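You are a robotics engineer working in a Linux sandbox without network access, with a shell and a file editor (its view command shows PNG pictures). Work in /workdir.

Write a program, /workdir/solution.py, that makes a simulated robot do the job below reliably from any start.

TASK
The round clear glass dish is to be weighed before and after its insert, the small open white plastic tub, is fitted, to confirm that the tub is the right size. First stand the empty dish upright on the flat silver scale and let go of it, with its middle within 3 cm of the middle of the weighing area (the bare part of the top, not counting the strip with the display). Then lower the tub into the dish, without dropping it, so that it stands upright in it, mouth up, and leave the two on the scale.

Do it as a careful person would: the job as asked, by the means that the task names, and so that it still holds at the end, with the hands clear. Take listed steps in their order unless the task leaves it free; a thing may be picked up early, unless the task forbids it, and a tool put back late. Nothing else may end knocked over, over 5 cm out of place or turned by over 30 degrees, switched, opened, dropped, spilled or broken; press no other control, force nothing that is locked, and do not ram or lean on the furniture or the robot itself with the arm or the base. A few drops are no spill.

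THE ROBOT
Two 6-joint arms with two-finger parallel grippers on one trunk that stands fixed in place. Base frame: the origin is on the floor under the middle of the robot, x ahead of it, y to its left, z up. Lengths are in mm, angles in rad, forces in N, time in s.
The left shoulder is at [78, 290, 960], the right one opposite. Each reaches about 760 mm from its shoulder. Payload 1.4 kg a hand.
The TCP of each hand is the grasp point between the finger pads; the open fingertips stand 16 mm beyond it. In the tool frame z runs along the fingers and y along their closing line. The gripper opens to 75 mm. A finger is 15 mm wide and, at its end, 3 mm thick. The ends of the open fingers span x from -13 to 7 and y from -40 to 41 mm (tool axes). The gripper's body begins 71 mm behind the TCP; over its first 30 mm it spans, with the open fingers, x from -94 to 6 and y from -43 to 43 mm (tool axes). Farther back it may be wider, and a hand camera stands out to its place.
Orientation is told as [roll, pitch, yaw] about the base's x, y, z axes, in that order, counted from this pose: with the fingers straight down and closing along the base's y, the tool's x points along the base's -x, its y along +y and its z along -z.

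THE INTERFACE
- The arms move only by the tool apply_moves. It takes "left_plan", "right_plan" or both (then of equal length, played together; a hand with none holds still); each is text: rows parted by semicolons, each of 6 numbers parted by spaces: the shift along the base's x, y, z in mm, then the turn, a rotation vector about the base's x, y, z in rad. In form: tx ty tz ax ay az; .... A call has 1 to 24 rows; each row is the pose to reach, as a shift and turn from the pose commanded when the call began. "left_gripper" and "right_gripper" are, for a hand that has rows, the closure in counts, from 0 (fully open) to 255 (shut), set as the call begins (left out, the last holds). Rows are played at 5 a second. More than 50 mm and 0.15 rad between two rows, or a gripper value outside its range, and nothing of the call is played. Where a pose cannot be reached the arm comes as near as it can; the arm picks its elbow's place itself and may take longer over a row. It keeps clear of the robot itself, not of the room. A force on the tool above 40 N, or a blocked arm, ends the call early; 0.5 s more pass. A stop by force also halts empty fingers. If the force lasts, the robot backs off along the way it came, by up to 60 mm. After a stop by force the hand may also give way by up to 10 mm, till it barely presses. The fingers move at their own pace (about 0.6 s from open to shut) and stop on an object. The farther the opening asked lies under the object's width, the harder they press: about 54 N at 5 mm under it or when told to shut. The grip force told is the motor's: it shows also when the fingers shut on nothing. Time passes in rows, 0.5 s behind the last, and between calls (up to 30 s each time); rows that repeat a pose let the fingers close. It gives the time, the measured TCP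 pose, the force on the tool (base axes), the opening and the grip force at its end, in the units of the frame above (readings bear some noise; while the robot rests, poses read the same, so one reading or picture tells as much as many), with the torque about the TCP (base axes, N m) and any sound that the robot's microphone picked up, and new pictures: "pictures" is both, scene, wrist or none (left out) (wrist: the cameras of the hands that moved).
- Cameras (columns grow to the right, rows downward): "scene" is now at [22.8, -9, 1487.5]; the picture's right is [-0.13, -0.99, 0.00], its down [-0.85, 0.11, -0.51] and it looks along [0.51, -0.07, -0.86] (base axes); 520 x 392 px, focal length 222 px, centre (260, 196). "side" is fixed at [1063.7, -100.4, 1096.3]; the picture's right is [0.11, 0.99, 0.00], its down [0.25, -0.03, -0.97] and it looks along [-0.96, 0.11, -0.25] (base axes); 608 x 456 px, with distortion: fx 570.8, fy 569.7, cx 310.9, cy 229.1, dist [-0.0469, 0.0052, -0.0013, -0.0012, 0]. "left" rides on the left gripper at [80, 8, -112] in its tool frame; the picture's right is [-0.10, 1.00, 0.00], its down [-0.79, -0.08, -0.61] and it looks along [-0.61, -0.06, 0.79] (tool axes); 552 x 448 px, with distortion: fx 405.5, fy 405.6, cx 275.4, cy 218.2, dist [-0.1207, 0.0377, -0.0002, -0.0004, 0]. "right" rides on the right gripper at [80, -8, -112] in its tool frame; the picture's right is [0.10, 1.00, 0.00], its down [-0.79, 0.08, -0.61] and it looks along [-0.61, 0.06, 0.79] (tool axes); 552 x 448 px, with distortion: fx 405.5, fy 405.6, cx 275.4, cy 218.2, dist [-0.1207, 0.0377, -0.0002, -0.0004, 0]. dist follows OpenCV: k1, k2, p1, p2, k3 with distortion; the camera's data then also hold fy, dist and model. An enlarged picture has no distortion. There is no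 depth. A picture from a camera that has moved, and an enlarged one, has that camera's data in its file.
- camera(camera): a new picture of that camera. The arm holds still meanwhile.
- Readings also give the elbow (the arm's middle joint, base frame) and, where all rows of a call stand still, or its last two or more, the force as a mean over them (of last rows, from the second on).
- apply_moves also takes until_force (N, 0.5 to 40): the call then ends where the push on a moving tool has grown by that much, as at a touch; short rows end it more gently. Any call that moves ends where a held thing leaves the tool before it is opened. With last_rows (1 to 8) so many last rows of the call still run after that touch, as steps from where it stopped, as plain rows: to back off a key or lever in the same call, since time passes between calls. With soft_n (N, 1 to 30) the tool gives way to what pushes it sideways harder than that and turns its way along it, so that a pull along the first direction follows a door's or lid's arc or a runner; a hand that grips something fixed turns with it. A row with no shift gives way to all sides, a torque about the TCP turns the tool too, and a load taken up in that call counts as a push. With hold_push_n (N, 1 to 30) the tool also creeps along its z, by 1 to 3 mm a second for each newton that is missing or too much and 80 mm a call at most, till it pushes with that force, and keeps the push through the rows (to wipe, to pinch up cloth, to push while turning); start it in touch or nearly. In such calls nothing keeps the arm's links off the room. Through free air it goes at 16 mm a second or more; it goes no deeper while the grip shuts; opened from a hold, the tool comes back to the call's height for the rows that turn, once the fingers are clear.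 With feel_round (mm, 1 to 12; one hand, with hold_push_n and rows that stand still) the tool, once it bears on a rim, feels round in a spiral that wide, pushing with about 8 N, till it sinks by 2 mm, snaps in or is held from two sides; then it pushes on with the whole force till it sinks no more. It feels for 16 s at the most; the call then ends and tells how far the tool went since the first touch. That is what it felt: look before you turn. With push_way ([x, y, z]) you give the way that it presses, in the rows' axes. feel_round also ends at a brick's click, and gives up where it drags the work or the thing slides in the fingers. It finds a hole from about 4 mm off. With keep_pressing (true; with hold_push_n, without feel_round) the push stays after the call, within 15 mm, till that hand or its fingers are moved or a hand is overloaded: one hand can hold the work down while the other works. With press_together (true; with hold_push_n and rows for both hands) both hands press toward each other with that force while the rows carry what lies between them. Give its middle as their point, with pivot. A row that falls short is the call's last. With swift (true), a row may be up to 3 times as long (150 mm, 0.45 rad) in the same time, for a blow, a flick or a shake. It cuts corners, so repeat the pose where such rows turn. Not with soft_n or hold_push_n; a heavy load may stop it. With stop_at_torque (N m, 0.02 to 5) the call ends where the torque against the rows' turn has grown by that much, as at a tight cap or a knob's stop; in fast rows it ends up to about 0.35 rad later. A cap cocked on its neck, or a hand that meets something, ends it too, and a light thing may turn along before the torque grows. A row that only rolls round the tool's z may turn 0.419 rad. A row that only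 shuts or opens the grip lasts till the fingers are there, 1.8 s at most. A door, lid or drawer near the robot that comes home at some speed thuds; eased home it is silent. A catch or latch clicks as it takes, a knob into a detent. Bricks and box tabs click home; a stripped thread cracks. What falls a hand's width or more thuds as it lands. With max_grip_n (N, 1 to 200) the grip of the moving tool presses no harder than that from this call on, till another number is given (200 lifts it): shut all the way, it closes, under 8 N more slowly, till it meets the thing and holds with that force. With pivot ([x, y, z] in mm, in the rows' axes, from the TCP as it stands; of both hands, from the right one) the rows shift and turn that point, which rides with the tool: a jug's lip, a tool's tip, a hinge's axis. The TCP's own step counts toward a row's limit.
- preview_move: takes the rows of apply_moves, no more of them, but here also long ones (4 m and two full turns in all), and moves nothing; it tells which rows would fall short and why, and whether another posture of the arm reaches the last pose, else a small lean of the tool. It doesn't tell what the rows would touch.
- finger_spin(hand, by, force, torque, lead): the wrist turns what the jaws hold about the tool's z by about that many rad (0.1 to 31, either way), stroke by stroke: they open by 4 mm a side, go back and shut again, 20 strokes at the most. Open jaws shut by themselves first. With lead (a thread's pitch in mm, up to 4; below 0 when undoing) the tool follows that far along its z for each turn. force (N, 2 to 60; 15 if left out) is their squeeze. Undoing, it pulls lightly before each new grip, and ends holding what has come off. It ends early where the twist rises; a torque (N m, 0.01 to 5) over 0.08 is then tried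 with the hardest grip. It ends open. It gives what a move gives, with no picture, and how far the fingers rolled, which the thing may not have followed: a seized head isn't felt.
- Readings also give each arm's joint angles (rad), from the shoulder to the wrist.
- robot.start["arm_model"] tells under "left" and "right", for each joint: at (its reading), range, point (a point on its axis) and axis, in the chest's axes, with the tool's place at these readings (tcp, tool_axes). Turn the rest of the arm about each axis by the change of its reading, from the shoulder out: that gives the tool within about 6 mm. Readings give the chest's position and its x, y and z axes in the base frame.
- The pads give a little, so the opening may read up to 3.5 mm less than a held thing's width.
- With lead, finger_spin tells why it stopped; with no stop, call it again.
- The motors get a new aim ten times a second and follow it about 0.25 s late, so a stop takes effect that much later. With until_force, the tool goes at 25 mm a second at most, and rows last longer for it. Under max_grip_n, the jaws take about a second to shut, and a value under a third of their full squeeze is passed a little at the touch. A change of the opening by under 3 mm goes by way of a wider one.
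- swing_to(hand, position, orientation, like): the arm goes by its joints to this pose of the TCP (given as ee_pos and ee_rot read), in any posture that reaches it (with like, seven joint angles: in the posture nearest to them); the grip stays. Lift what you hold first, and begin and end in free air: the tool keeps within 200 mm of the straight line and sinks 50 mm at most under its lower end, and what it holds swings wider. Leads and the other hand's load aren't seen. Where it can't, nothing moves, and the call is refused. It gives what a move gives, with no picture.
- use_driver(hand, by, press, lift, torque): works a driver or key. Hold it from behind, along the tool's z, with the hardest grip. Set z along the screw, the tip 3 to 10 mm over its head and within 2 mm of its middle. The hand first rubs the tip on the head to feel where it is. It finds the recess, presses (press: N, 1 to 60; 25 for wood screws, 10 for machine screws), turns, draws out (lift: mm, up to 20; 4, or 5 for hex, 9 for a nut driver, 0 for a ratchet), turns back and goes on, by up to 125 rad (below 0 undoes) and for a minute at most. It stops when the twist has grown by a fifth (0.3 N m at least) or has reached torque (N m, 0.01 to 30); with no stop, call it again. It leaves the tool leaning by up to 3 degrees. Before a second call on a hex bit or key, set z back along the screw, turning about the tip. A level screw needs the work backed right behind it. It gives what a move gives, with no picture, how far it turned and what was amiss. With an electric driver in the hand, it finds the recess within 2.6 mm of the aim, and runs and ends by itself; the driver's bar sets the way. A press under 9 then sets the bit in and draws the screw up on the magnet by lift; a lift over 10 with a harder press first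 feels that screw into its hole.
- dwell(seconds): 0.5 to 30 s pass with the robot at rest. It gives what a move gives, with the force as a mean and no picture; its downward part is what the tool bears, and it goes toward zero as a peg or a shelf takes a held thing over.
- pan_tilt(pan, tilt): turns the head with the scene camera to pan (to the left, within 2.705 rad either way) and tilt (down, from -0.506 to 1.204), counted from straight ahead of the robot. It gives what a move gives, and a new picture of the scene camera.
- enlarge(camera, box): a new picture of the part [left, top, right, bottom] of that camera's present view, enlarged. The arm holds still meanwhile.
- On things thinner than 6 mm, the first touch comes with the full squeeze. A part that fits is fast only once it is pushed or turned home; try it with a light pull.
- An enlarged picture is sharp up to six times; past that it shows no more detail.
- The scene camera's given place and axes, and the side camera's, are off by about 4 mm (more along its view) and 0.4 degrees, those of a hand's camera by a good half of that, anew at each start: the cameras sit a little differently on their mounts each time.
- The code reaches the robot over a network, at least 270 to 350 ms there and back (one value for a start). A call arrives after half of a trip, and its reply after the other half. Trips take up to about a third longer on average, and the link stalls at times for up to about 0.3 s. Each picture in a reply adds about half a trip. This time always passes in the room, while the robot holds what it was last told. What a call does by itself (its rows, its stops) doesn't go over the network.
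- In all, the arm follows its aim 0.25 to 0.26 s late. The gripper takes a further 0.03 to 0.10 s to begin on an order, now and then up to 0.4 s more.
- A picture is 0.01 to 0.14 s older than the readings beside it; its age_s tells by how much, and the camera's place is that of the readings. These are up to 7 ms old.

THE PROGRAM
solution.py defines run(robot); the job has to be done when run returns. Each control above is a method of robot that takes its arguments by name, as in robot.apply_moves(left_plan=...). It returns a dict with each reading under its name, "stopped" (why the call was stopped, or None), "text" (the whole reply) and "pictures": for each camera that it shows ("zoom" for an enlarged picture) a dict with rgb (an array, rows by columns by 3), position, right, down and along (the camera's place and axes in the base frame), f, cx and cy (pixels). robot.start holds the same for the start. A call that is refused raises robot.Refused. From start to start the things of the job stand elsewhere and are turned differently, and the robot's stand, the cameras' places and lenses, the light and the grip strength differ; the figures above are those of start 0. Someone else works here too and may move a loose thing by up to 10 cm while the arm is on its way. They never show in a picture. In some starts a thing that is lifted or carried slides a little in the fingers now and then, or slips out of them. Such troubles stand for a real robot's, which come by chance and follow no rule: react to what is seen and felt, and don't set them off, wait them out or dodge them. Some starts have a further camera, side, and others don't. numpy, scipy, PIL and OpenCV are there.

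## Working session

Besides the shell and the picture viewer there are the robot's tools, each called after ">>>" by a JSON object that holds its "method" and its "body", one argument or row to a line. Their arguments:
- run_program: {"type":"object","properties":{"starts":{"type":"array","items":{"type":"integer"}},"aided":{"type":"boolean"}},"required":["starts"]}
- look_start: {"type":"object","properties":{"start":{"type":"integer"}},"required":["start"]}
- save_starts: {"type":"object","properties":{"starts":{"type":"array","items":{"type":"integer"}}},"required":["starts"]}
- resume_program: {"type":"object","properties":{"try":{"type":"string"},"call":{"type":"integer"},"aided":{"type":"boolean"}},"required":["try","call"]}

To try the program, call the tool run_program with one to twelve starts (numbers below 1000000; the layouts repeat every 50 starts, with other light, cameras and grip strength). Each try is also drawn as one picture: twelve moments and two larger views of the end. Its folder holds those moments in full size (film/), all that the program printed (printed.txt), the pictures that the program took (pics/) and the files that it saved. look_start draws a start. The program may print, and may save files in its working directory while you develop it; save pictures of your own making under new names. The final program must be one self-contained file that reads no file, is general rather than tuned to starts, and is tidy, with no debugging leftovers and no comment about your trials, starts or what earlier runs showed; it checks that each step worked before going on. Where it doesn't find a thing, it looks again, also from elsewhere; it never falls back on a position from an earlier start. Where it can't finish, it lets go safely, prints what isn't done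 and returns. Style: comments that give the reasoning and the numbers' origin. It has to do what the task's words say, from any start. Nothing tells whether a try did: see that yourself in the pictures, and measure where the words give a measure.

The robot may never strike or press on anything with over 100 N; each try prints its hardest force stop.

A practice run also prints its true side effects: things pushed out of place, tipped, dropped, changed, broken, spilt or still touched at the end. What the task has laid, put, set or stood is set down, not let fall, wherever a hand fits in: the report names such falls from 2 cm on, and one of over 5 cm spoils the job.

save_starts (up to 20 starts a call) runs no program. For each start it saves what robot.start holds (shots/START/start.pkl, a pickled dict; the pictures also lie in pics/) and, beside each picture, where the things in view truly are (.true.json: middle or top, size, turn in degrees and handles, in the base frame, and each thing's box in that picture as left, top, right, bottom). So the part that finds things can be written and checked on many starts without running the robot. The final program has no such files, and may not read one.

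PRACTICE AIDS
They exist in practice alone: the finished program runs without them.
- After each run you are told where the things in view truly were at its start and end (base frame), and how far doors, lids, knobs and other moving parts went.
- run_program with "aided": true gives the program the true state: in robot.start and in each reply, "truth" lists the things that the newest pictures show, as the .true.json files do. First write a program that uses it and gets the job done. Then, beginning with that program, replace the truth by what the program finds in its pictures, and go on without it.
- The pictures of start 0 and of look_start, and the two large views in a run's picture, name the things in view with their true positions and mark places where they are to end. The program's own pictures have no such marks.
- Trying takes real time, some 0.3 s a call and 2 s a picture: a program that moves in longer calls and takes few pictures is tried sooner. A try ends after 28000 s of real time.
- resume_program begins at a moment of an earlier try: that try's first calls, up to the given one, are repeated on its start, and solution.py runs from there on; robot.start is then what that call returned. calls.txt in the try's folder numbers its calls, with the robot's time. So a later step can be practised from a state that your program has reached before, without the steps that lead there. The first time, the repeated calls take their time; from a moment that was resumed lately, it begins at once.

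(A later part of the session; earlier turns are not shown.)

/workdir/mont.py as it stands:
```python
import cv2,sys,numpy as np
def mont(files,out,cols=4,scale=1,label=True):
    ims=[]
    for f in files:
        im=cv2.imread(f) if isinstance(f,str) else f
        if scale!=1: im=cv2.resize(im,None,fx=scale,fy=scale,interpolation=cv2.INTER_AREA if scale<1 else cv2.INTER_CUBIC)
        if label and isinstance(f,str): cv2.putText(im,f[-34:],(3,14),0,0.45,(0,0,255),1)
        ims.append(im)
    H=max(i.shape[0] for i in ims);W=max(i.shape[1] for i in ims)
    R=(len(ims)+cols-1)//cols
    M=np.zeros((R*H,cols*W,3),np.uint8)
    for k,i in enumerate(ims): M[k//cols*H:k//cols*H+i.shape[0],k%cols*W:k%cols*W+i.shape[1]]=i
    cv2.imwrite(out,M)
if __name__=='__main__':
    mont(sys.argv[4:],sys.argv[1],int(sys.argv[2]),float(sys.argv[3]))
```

View /workdir/v/a.png

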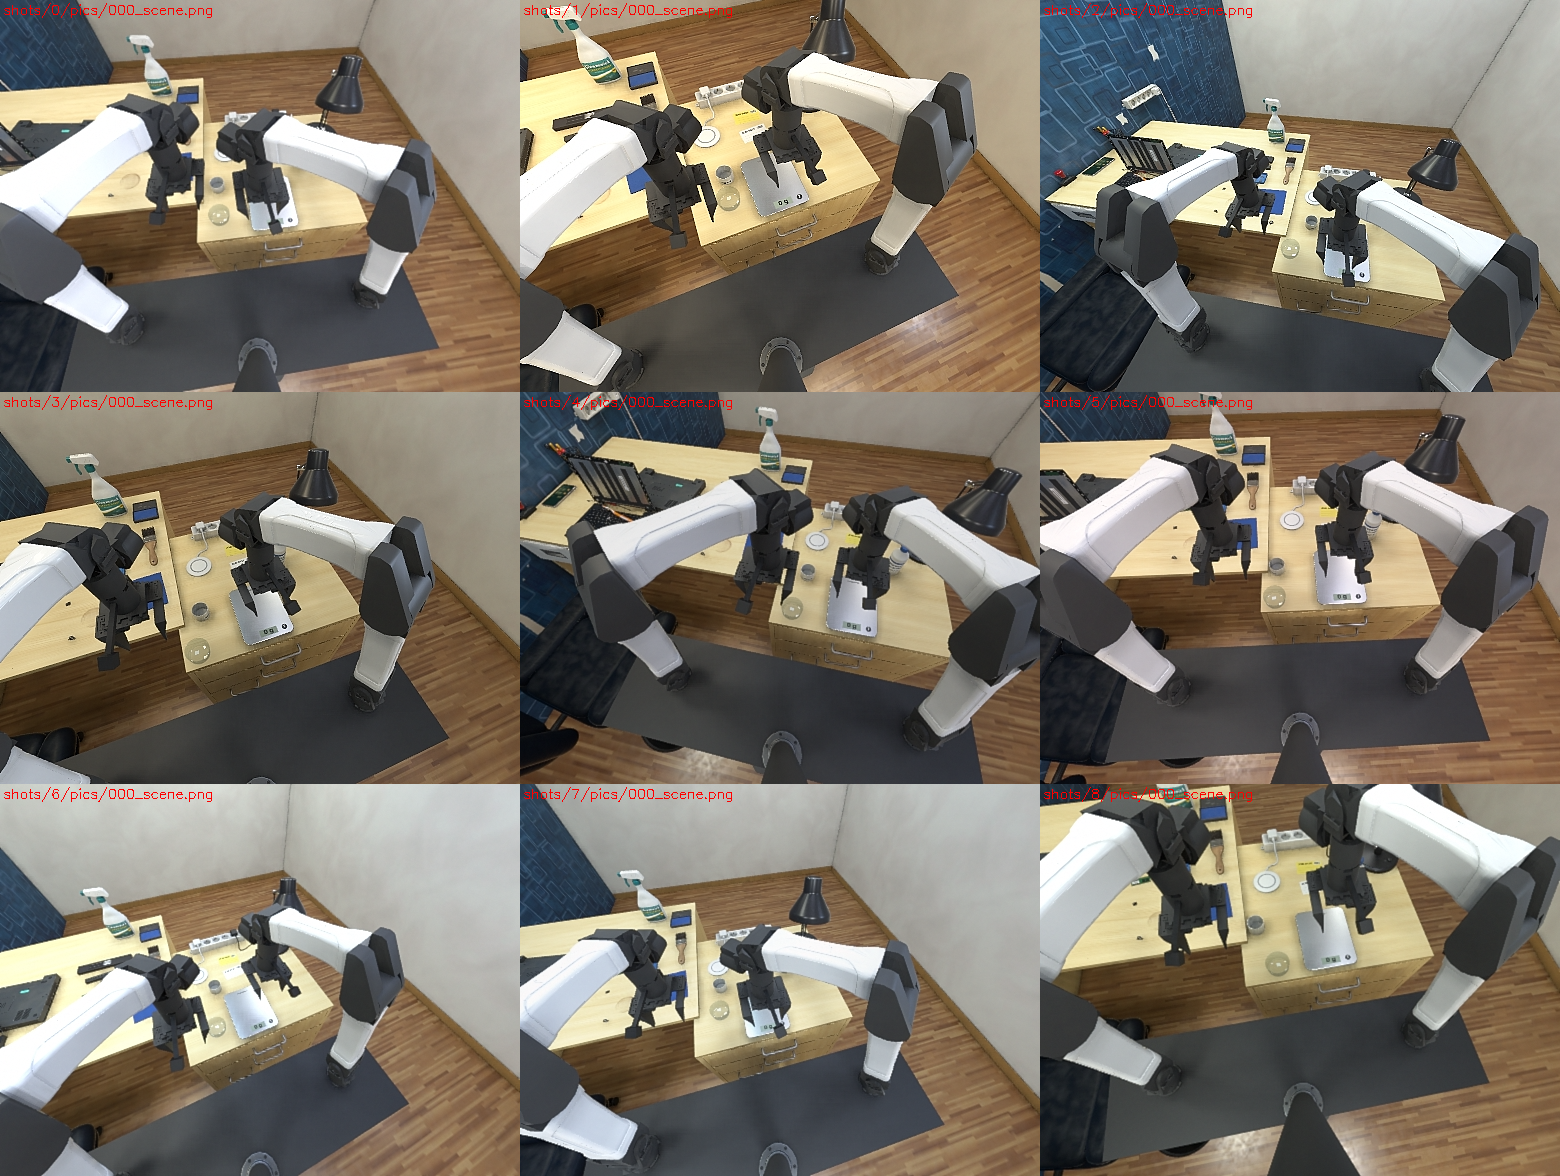

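View /workdir/v/b.png

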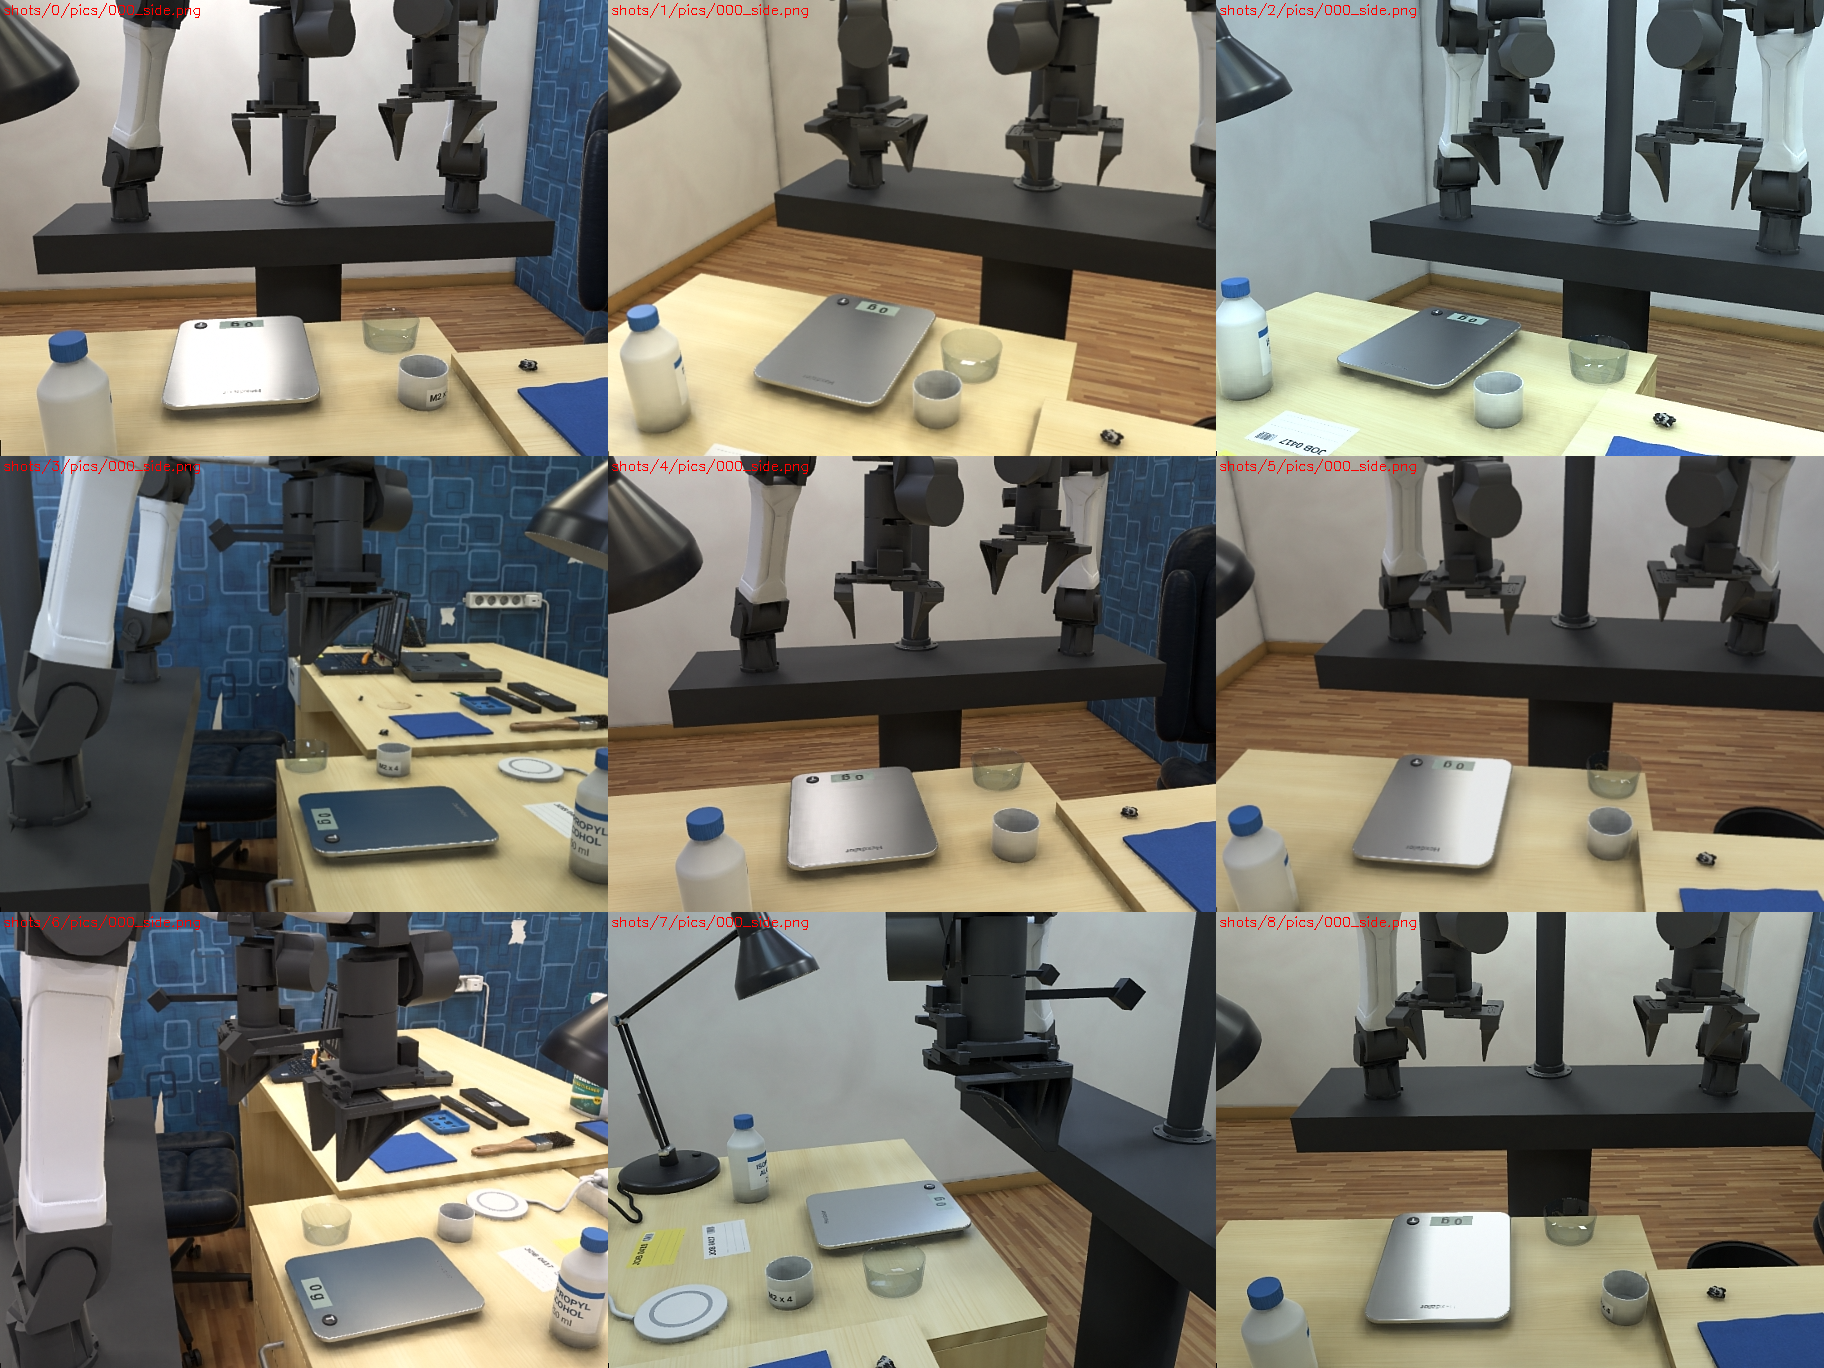

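View /workdir/v/c.png

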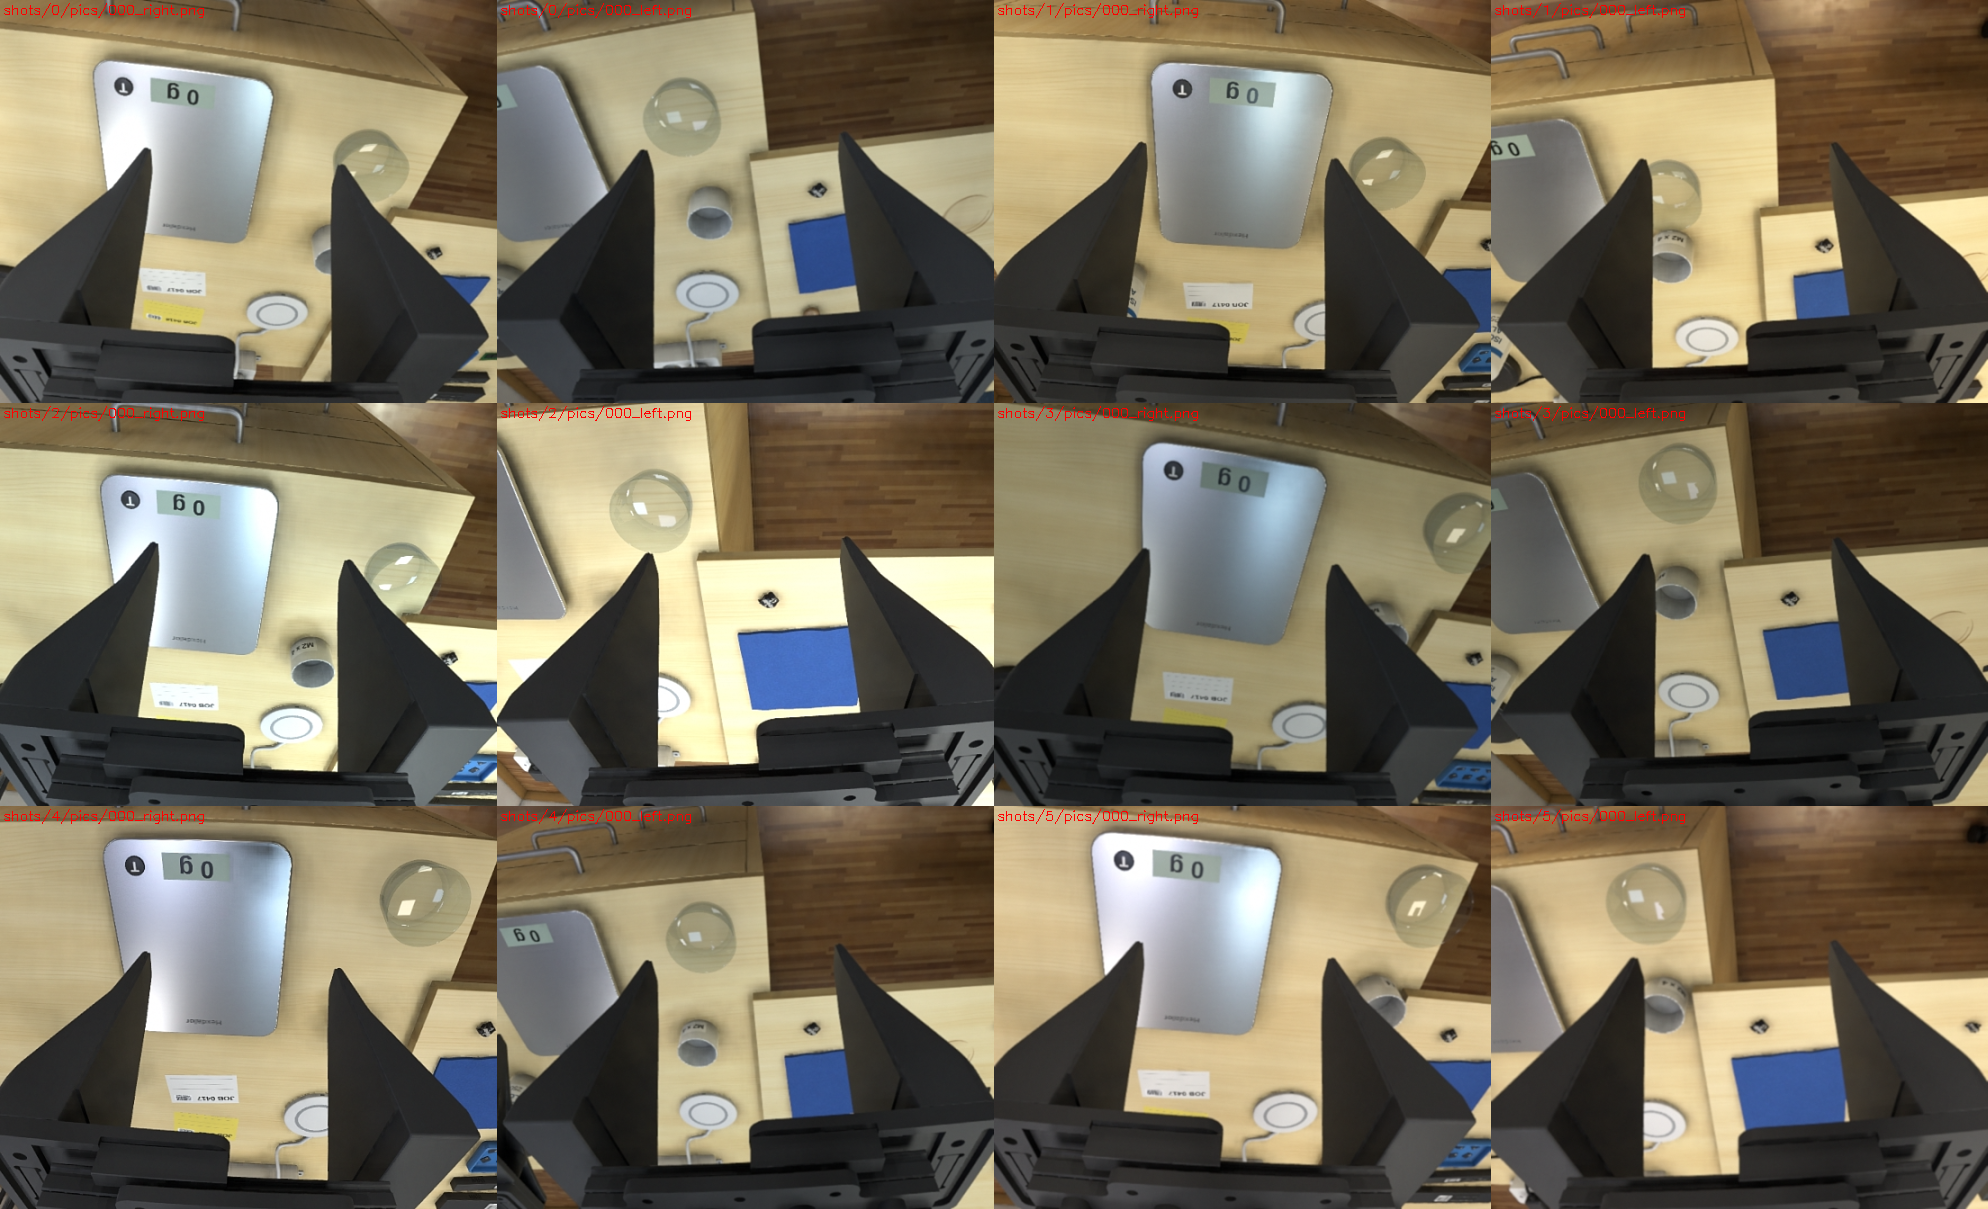

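```bash
cd /workdir; cat > solution.py <<'E'
import numpy as np, pickle, os, time
def proj(p,X):
    d=np.array(X,float)-p['position']
    return np.array([p['cx']+p['f']*(d@p['right'])/(d@p['along']),p['cy']+p['f']*(d@p['down'])/(d@p['along'])])
def rows(d,rv=(0,0,0),n=None):
    d=np.array(d,float);rv=np.array(rv,float)
    n=n or int(max(np.linalg.norm(d)/35,np.linalg.norm(rv)/0.12))+1
    return ';'.join(' '.join('%.4f'%v for v in np.r_[d,rv]*(i+1)/n) for i in range(n))
def run(robot):
    s=robot.start; log=[]
    print(os.getcwd(), [m for m in dir(robot) if not m.startswith('_')])
    T={t['name']:t for t in (s['truth']['things'] if isinstance(s['truth'],dict) else s['truth'])}
    def z(cam,p,X,h):
        u,v=proj(p,X)
        r=robot.enlarge(camera=cam,box=[int(u-h*4/3),int(v-h),int(u+h*4/3),int(v+h)]); log.append(r)
        print({k:(v if k!='rgb' else v.shape) for k,v in r['pictures']['zoom'].items()})
        return r
    p=s['pictures']['side']
    r=z('side',p,T['rinsing dish']['centre'],38); print(r['text'], r.keys())
    z('side',p,T['red lidded tub']['centre'],38)
    z('side',p,np.array(s['right_ee_pos'])+[0,0,50],100)
    r=robot.apply_moves(left_plan=rows(np.array([280,330,1000])-s['left_ee_pos'],n=10),right_plan=rows(np.array([260,-330,1000])-s['right_ee_pos'],n=10));print(r['text'])
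    r=robot.pan_tilt(pan=0,tilt=1.0);print(r['text']); log.append(r)
    p=r['pictures']['scene']
    z('scene',p,[470,-30,760],70)
    z('scene',p,T['rinsing dish']['centre'],33)
    z('scene',p,T['red lidded tub']['centre'],33)
    z('scene',p,T['parts scale']['centre'],36)
    pickle.dump(log,open('log.pkl','wb'))
E
```

```text
(no output)
```

>>> {"method": "run_program", "body": {
  "starts": [0,3],
  "aided": true
}}

```text
start 0: the program ran to its end; ended at 8 s after 9 calls; force stops 0; side effects: none; picture: runs/002_start0/film.png
truly, at the start (base frame, mm): rinsing dish middle [383.0, 85.0, 771.0], turned -86.0 degrees; parts scale pan top [438.0, -110.0, 769.0], turned -90.0 degrees; red lidded tub middle [516.0, 88.0, 771.0], turned 124.0 degrees; parts scale tare button middle [334.0, -165.0, 771.0], slid to -0.0 (shut 0.0, open 2.0); parts scale middle [420.0, -110.0, 760.0], turned -90.0 degrees; wad of old tape middle [500.0, 220.0, 775.0]; bottle cap middle [610.0, -250.0, 881.0], turned -90.0 degrees; blue microfibre cloth middle [620.0, 262.0, 773.0], its own corners [[540.0, 332.0, 773.0], [550.0, 182.0, 773.0], [699.0, 193.0, 773.0], [690.0, 343.0, 773.0]], 100% lying open; upper cabinet drawer middle [484.0, -141.0, 631.0], slid to 0.0 (shut 0.0, open 360.0); isopropyl alcohol bottle middle [610.0, -250.0, 818.0], turned -90.0 degrees; white job ticket middle [650.0, -120.0, 752.0], its own corners [[617.0, -72.0, 752.0], [624.0, -172.0, 752.0], [684.0, -168.0, 752.0], [677.0, -68.0, 752.0]], 100% lying open
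truly, at the end (base frame, mm): rinsing dish middle [383.0, 85.0, 771.0], turned -86.0 degrees; parts scale pan top [438.0, -110.0, 769.0], turned -90.0 degrees; red lidded tub middle [516.0, 88.0, 771.0], turned 124.0 degrees; parts scale tare button middle [334.0, -165.0, 771.0], slid to -0.0 (shut 0.0, open 2.0); wad of old tape middle [500.0, 220.0, 775.0]; parts scale middle [420.0, -110.0, 760.0], turned -90.0 degrees; bottle cap middle [610.0, -250.0, 881.0], turned -90.0 degrees; isopropyl alcohol bottle middle [610.0, -250.0, 818.0], turned -90.0 degrees; blue microfibre cloth middle [620.0, 262.0, 773.0], its own corners [[540.0, 332.0, 773.0], [550.0, 182.0, 773.0], [699.0, 193.0, 773.0], [690.0, 343.0, 773.0]], 100% lying open
truly, parts that move: parts scale tare button slides from 0 (shut) to 2 (open) mm: -0 at the start, -0 to -0 on the way, -0 at the end; upper cabinet drawer slides from 0 (shut) to 360 (open) mm: 0 at the start, 0 to 0 on the way, 0 at the end
left_grip_width: 75.1
left_grip_force: 0.1
left_joint angles: [-0.117, -0.01, 0.0, 1.752, 1.407, 1.574, -0.119]
left_elbow: [77.4, 301.1, 1223.9]
right_ee_pos: [263.1, -330.0, 997.5]
right_ee_rot: [-0.008, -0.009, 0.0]
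right_force: [5.3, 0.6, 1.1]
right_moment: [-0.07, -0.05, -0.09]
right_grip_width: 75.1
right_grip_force: 0.1
right_joint angles: [-0.115, -0.096, 0.0, 1.845, 1.381, 1.578, -0.115]
right_elbow: [56.5, -297.0, 1220.2]
left joints allow a turn about the tool's z of: [1.92, -2.269]
right joints allow a turn about the tool's z of: [2.269, -2.094]
chest position: [-0.0, -0.2, 959.9]
chest axes: [[1.0, 0.0, 0.0], [0.0, 1.0, 0.0], [0.0, 0.0, 1.0]]
head pan, tilt: [-0.129, 1.031]
time_s: 5.7
left_ee_pos: [281.1, 331.7, 1001.2]
left_ee_rot: [0.003, 0.007, 0.0]
left_force: [2.2, -1.2, 2.0]
left_moment: [0.08, 0.07, 0.07]
left_grip_width: 75.1
left_grip_force: 0.0
left_joint angles: [-0.117, -0.01, 0.0, 1.752, 1.407, 1.574, -0.117]
left_elbow: [77.4, 301.1, 1223.9]
right_ee_pos: [263.2, -330.0, 997.5]
right_ee_rot: [-0.008, -0.009, 0.0]
right_force: [2.2, 0.5, 1.5]
right_moment: [-0.08, -0.06, -0.04]
right_grip_width: 75.1
right_grip_force: 0.0
right_joint angles: [-0.115, -0.096, 0.0, 1.847, 1.381, 1.58, -0.115]
right_elbow: [56.5, -297.0, 1220.2]
chest position: [-0.0, -0.2, 959.9]
chest axes: [[1.0, 0.0, 0.0], [0.0, 1.0, 0.0], [0.0, 0.0, 1.0]]
head pan, tilt: [0.0, 1.002]
{'position': array([  25.5,   -0. , 1489.6]), 'right': array([ 3.e-04, -1.e+00,  0.e+00]), 'down': array([-8.422e-01, -3.000e-04, -5.391e-01]), 'along': array([ 5.391e-01,  2.000e-04, -8.422e-01]), 'f': 618.2, 'cx': 239.1, 'cy': 184.9, 'age_s': 0.115, 'rgb': (392, 520, 3)}
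{'position': array([  25.5,   -0. , 1489.6]), 'right': array([ 3.e-04, -1.e+00,  0.e+00]), 'down': array([-8.422e-01, -3.000e-04, -5.391e-01]), 'along': array([ 5.391e-01,  2.000e-04, -8.422e-01]), 'f': 1313.7, 'cx': 401.8, 'cy': 54.2, 'age_s': 0.123, 'rgb': (392, 520, 3)}
{'position': array([  25.5,   -0. , 1489.6]), 'right': array([ 3.e-04, -1.e+00,  0.e+00]), 'down': array([-8.422e-01, -3.000e-04, -5.391e-01]), 'along': array([ 5.391e-01,  2.000e-04, -8.422e-01]), 'f': 1313.7, 'cx': 395.9, 'cy': 237.4, 'age_s': 0.121, 'rgb': (392, 520, 3)}
{'position': array([  25.5,   -0. , 1489.6]), 'right': array([ 3.e-04, -1.e+00,  0.e+00]), 'down': array([-8.422e-01, -3.000e-04, -5.391e-01]), 'along': array([ 5.391e-01,  2.000e-04, -8.422e-01]), 'f': 1204.2, 'cx': 102.9, 'cy': 109.3, 'age_s': 0.122, 'rgb': (392, 520, 3)}

start 3: the program ran to its end; ended at 8 s after 9 calls; force stops 0; side effects: none; picture: runs/002_start3/film.png
truly, at the start (base frame, mm): rinsing dish middle [342.0, 68.0, 771.0], turned -63.0 degrees; parts scale pan top [438.0, -160.0, 769.0], turned -90.0 degrees; red lidded tub middle [478.0, 33.0, 771.0], turned -35.0 degrees; parts scale tare button middle [334.0, -215.0, 771.0], slid to -0.0 (shut 0.0, open 2.0); parts scale middle [420.0, -160.0, 760.0], turned -90.0 degrees; wad of old tape middle [500.0, 170.0, 775.0]; bottle cap middle [610.0, -300.0, 881.0], turned -90.0 degrees; isopropyl alcohol bottle middle [610.0, -300.0, 818.0], turned -90.0 degrees; upper cabinet drawer middle [484.0, -191.0, 631.0], slid to 0.0 (shut 0.0, open 360.0); blue microfibre cloth middle [620.0, 212.0, 773.0], its own corners [[540.0, 282.0, 773.0], [550.0, 132.0, 773.0], [699.0, 143.0, 773.0], [690.0, 293.0, 773.0]], 100% lying open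; white job ticket middle [650.0, -170.0, 752.0], its own corners [[617.0, -122.0, 752.0], [624.0, -222.0, 752.0], [683.0, -218.0, 752.0], [677.0, -118.0, 752.0]], 100% lying open; wad of old tape middle [519.0, 439.0, 775.0]
truly, at the end (base frame, mm): rinsing dish middle [342.0, 68.0, 771.0], turned -63.0 degrees; parts scale pan top [438.0, -160.0, 769.0], turned -90.0 degrees; red lidded tub middle [478.0, 33.0, 771.0], turned -35.0 degrees; parts scale tare button middle [334.0, -215.0, 771.0], slid to -0.0 (shut 0.0, open 2.0); parts scale middle [420.0, -160.0, 760.0], turned -90.0 degrees; wad of old tape middle [519.0, 439.0, 775.0]; wad of old tape middle [500.0, 170.0, 775.0]; bottle cap middle [610.0, -300.0, 881.0], turned -90.0 degrees; isopropyl alcohol bottle middle [610.0, -300.0, 818.0], turned -90.0 degrees; blue microfibre cloth middle [620.0, 212.0, 773.0], its own corners [[540.0, 282.0, 773.0], [550.0, 132.0, 773.0], [699.0, 143.0, 773.0], [690.0, 293.0, 773.0]], 100% lying open
truly, parts that move: parts scale tare button slides from 0 (shut) to 2 (open) mm: -0 at the start, -0 to -0 on the way, -0 at the end; upper cabinet drawer slides from 0 (shut) to 360 (open) mm: 0 at the start, 0 to 0 on the way, 0 at the end
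_width: 75.0
left_grip_force: 0.1
left_joint angles: [-0.108, -0.014, 0.0, 1.761, 1.403, 1.569, -0.112]
left_elbow: [77.6, 300.1, 1224.5]
right_ee_pos: [261.7, -331.4, 998.6]
right_ee_rot: [0.002, -0.005, -0.002]
right_force: [2.8, 0.1, 1.0]
right_moment: [-0.09, -0.05, 0.0]
right_grip_width: 75.1
right_grip_force: 0.0
right_joint angles: [-0.129, -0.096, 0.0, 1.841, 1.391, 1.569, -0.127]
right_elbow: [53.7, -297.8, 1221.5]
left joints allow a turn about the tool's z of: [2.094, -2.269]
right joints allow a turn about the tool's z of: [2.269, -2.094]
chest position: [-0.0, -0.2, 960.0]
chest axes: [[1.0, 0.0, 0.0], [0.0, 1.0, 0.0], [0.0, 0.0, 1.0]]
head pan, tilt: [-0.333, 0.958]
time_s: 5.9
left_ee_pos: [280.2, 328.9, 1000.0]
left_ee_rot: [-0.002, 0.009, -0.002]
left_force: [2.4, -0.1, 1.7]
left_moment: [-0.01, 0.04, 0.05]
left_grip_width: 75.0
left_grip_force: 0.0
left_joint angles: [-0.108, -0.014, 0.0, 1.763, 1.403, 1.571, -0.112]
left_elbow: [77.6, 300.1, 1224.5]
right_ee_pos: [261.7, -331.4, 998.6]
right_ee_rot: [0.002, -0.005, -0.002]
right_force: [2.5, -0.4, 1.2]
right_moment: [-0.08, -0.03, -0.02]
right_grip_width: 75.1
right_grip_force: 0.2
right_joint angles: [-0.129, -0.096, 0.0, 1.841, 1.391, 1.569, -0.127]
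right_elbow: [53.7, -297.8, 1221.5]
chest position: [-0.0, -0.2, 960.0]
chest axes: [[1.0, 0.0, 0.0], [0.0, 1.0, 0.0], [0.0, 0.0, 1.0]]
head pan, tilt: [0.0, 1.0]
{'position': array([  24.3,   -0. , 1491.7]), 'right': array([-7.e-04, -1.e+00,  0.e+00]), 'down': array([-8.416e-01,  6.000e-04, -5.401e-01]), 'along': array([ 5.401e-01, -4.000e-04, -8.416e-01]), 'f': 677.8, 'cx': 237.6, 'cy': 182.0, 'age_s': 0.042, 'rgb': (392, 520, 3)}
{'position': array([  24.3,   -0. , 1491.7]), 'right': array([-7.e-04, -1.e+00,  0.e+00]), 'down': array([-8.416e-01,  6.000e-04, -5.401e-01]), 'along': array([ 5.401e-01, -4.000e-04, -8.416e-01]), 'f': 1432.7, 'cx': 390.0, 'cy': -28.5, 'age_s': 0.026, 'rgb': (392, 520, 3)}
{'position': array([  24.3,   -0. , 1491.7]), 'right': array([-7.e-04, -1.e+00,  0.e+00]), 'down': array([-8.416e-01,  6.000e-04, -5.401e-01]), 'along': array([ 5.401e-01, -4.000e-04, -8.416e-01]), 'f': 1432.7, 'cx': 319.1, 'cy': 184.2, 'age_s': 0.041, 'rgb': (392, 520, 3)}
{'position': array([  24.3,   -0. , 1491.7]), 'right': array([-7.e-04, -1.e+00,  0.e+00]), 'down': array([-8.416e-01,  6.000e-04, -5.401e-01]), 'along': array([ 5.401e-01, -4.000e-04, -8.416e-01]), 'f': 1313.3, 'cx': 10.8, 'cy': 98.5, 'age_s': 0.035, 'rgb': (392, 520, 3)}
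```

```bash
cd /workdir; ls runs/002_start0 runs/002_start0/*/; head -c 2500 runs/002_start0/printed.txt; cat runs/002_start0/calls.txt | cut -c1-200; python3 mont.py v/a.png 3 1 $(ls runs/002_start0/pics/*zoom*.png | head -3) $(ls runs/002_start3/pics/*zoom*.png | head -3);  python3 mont.py v/b.png 4 0.95 $(ls runs/002_start0/pics/*zoom*.png | tail -4) $(ls runs/002_start3/pics/*zoom*.png | tail -4)
```

```text
runs/002_start0:
calls.txt
film
film.png
log.pkl
pics
printed.txt
solution.py

runs/002_start0/film/:
00_0s.png
01_0s.png
02_0s.png
03_6s.png
04_6s.png
05_6s.png
06_6s.png
07_6s.png
08_6s.png
09_8s.png
10_8s.png
11_8s.png

runs/002_start0/pics/:
000_left.json
000_left.png
000_right.json
000_right.png
000_scene.json
000_scene.png
000_side.json
000_side.png
001_zoom.json
001_zoom.png
002_zoom.json
002_zoom.png
003_zoom.json
003_zoom.png
005_scene.json
005_scene.png
006_zoom.json
006_zoom.png
007_zoom.json
007_zoom.png
008_zoom.json
008_zoom.png
009_zoom.json
009_zoom.png
/workdir/runs/002_start0 ['Refused', 'start']
{'position': array([1063.7, -100.4, 1096.3]), 'right': array([0.1129, 0.9936, 0.    ]), 'down': array([ 0.2491, -0.0283, -0.9681]), 'along': array([-0.9619,  0.1093, -0.2507]), 'f': 3363.1, 'cx': -174.1, 'cy': -395.5, 'age_s': 0.114, 'rgb': (454, 608, 3)}
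5.89 times; it has an f, cx and cy of its own dict_keys(['stopped', 'text', '5.89 times; it has an f, cx and cy of its own', 'truth', 'pictures'])
{'position': array([1063.7, -100.4, 1096.3]), 'right': array([0.1129, 0.9936, 0.    ]), 'down': array([ 0.2491, -0.0283, -0.9681]), 'along': array([-0.9619,  0.1093, -0.2507]), 'f': 3323.6, 'cx': -361.2, 'cy': -696.3, 'age_s': 0.128, 'rgb': (454, 608, 3)}
{'position': array([1063.7, -100.4, 1096.3]), 'right': array([0.1129, 0.9936, 0.    ]), 'down': array([ 0.2491, -0.0283, -0.9681]), 'along': array([-0.9619,  0.1093, -0.2507]), 'f': 1284.4, 'cx': 379.5, 'cy': 452.1, 'age_s': 0.116, 'rgb': (454, 608, 3)}
time_s: 4.2
left_ee_pos: [281.1, 331.8, 1001.2]
left_ee_rot: [0.003, 0.007, -0.002]
left_force: [4.1, -0.4, 1.4]
left_moment: [0.07, 0.03, 0.07]
left_grip_width: 75.1
left_grip_force: 0.1
left_joint angles: [-0.117, -0.01, 0.0, 1.752, 1.407, 1.574, -0.119]
left_elbow: [77.4, 301.1, 1223.9]
right_ee_pos: [263.1, -330.0, 997.5]
right_ee_rot: [-0.008, -0.009, 0.0]
right_force: [5.3, 0.6, 1.1]
right_moment: [-0.07, -0.05, -0.09]
right_grip_width: 75.1
right_grip_force: 0.1
right_joint angles: [-0.115, -0.096, 0.0, 1.845, 1.381, 1.578, -0.115]
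right_elbow: [56.5, -297.0, 1220.2]
left joints allow a turn about the tool's z of: [1.92, -2.269]
right joints allow a turn about the tool's z of: [2.269, -2.094]
chest position: [-0.0, -0.2, 959.9]
chest axes: [[1.0, 0.0, 0.0], [0.0, 1.0, 0.0], [0.0, 0.0, 1.0]]
head pan, tilt: [-0.129, 1.031]
time_s: 5.7
left_ee_pos: [281.1, 331.7, 1001.2]
left_ee_rot: [0.003, 0.007, 0.0]
left_force: [2.2, -1.2, 2.0]
left_moment: [0.08, 0.07, 0.07]
left_grip_width: 75.1
left_grip_force: 0.0
left_joint angles: [-0.117, -0.01, 0.0, 1.752, 1.407, 1.574, -0.117]
left_elbow: [77.4, 301.1, 1223.9]
right_ee_pos: [263.2, -330.0, 997.5]
right_ee_rot: [-0.008, -0.009, 0.0]
right_force: [2.2, 0.5, 1.5]
right_moment: [-0.08, -0.06, -0.04]
right_grip_width: 75.1
right_grip_force: 0.0
right_joint angles: [-0.115, -0.096, 0.0, 1.847, 1.381, 1.58, -0.115]
right_elbow: [56.5, -297.0, 1220.2]
chest position: [-0.0, -0.2, 959.9]
chest axes: [[1.0, 0.0, 0.0], [0.0, 1.0, 0.0], [0.0, 0.0, 1.0]]
head pan, tilt: [0.0, 11 0.2 s enlarge
2 0.7 s enlarge
3 1.2 s enlarge
4 4.2 s apply_moves
5 5.7 s pan_tilt
6 6.2 s enlarge
7 6.7 s enlarge
8 7.2 s enlarge
9 7.7 s enlarge
```

View /workdir/v/a.png

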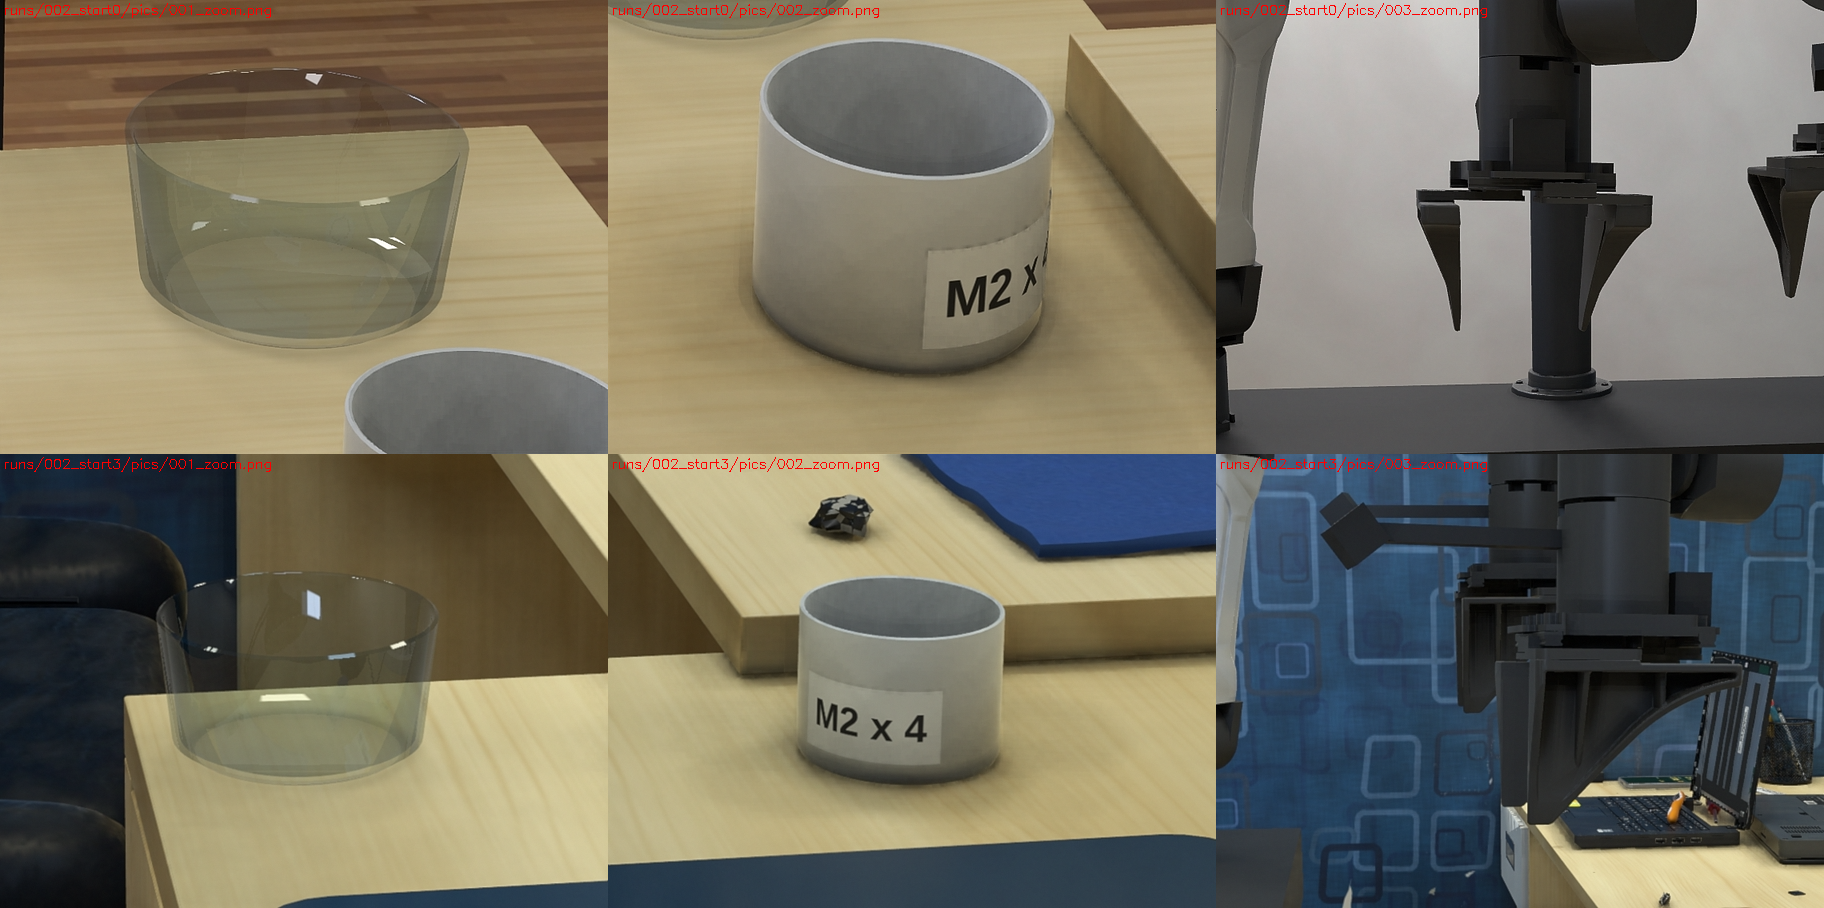

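View /workdir/v/b.png

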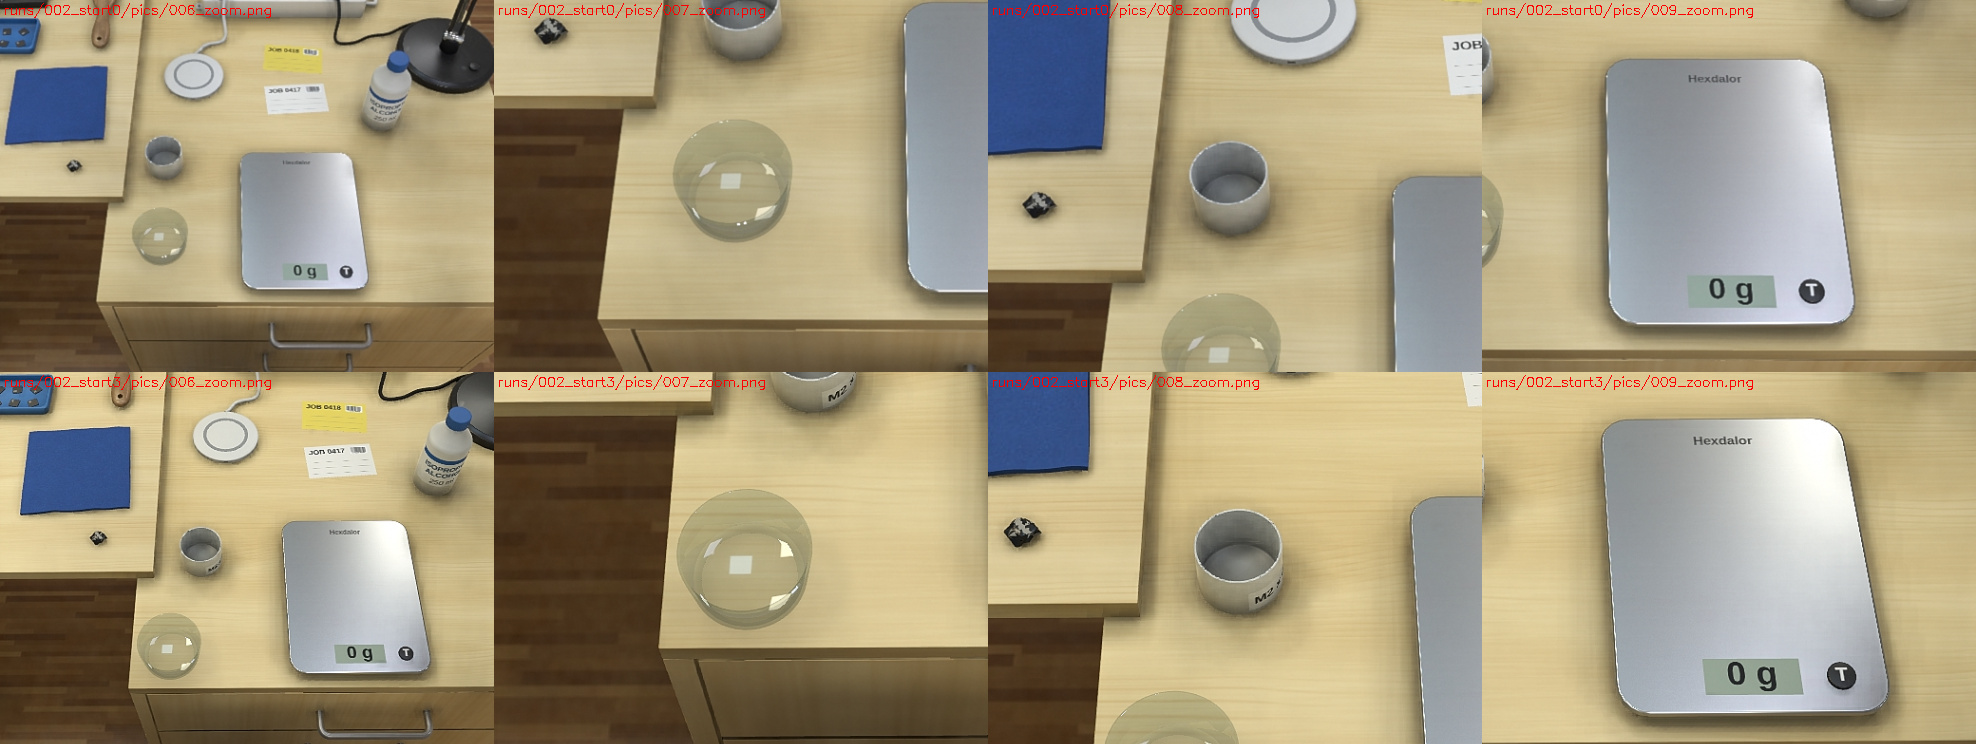

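```bash
cd /workdir; cat > dev.py <<'E'
import numpy as np, cv2, json, glob, pickle, os
from mont import mont
def load(png):
    p=json.load(open(png[:-4]+'.json'))
    p={k:(np.array(v) if isinstance(v,list) else v) for k,v in p.items()}
    p['rgb']=cv2.imread(png)[:,:,::-1].copy()
    return p
def truth0(s):
    T={}
    for f in glob.glob(f'shots/{s}/pics/*.true.json'):
        for t in json.load(open(f))['things']: T[t['name']]=t
    return T
def proj(p,X):
    d=(np.array(X,float)-p['position'])@np.array([p['right'],p['down'],p['along']]).T
    return np.stack([p['cx']+p['f']*d[...,0]/d[...,2],p['cy']+p['f']*d[...,1]/d[...,2]],-1)
E
cat > t1.py <<'E'
from dev import *
ims=[]
for s in (0,3):
    p=load(f'runs/002_start{s}/pics/009_zoom.png');c=truth0(s)['parts scale']['centre']
    k=4
    X,Y=np.meshgrid(np.arange(130,-130,-1/k),np.arange(110,-110,-1/k),indexing='ij')
    uv=proj(p,np.stack([X+c[0],Y+c[1],X*0+769],-1)).astype(np.float32)
    im=cv2.remap(p['rgb'][:,:,::-1],uv[...,0],uv[...,1],cv2.INTER_CUBIC)
    ims.append(im)
mont(ims,'v/a.png',2)
E
python3 t1.py
```

```text
(no output)
```

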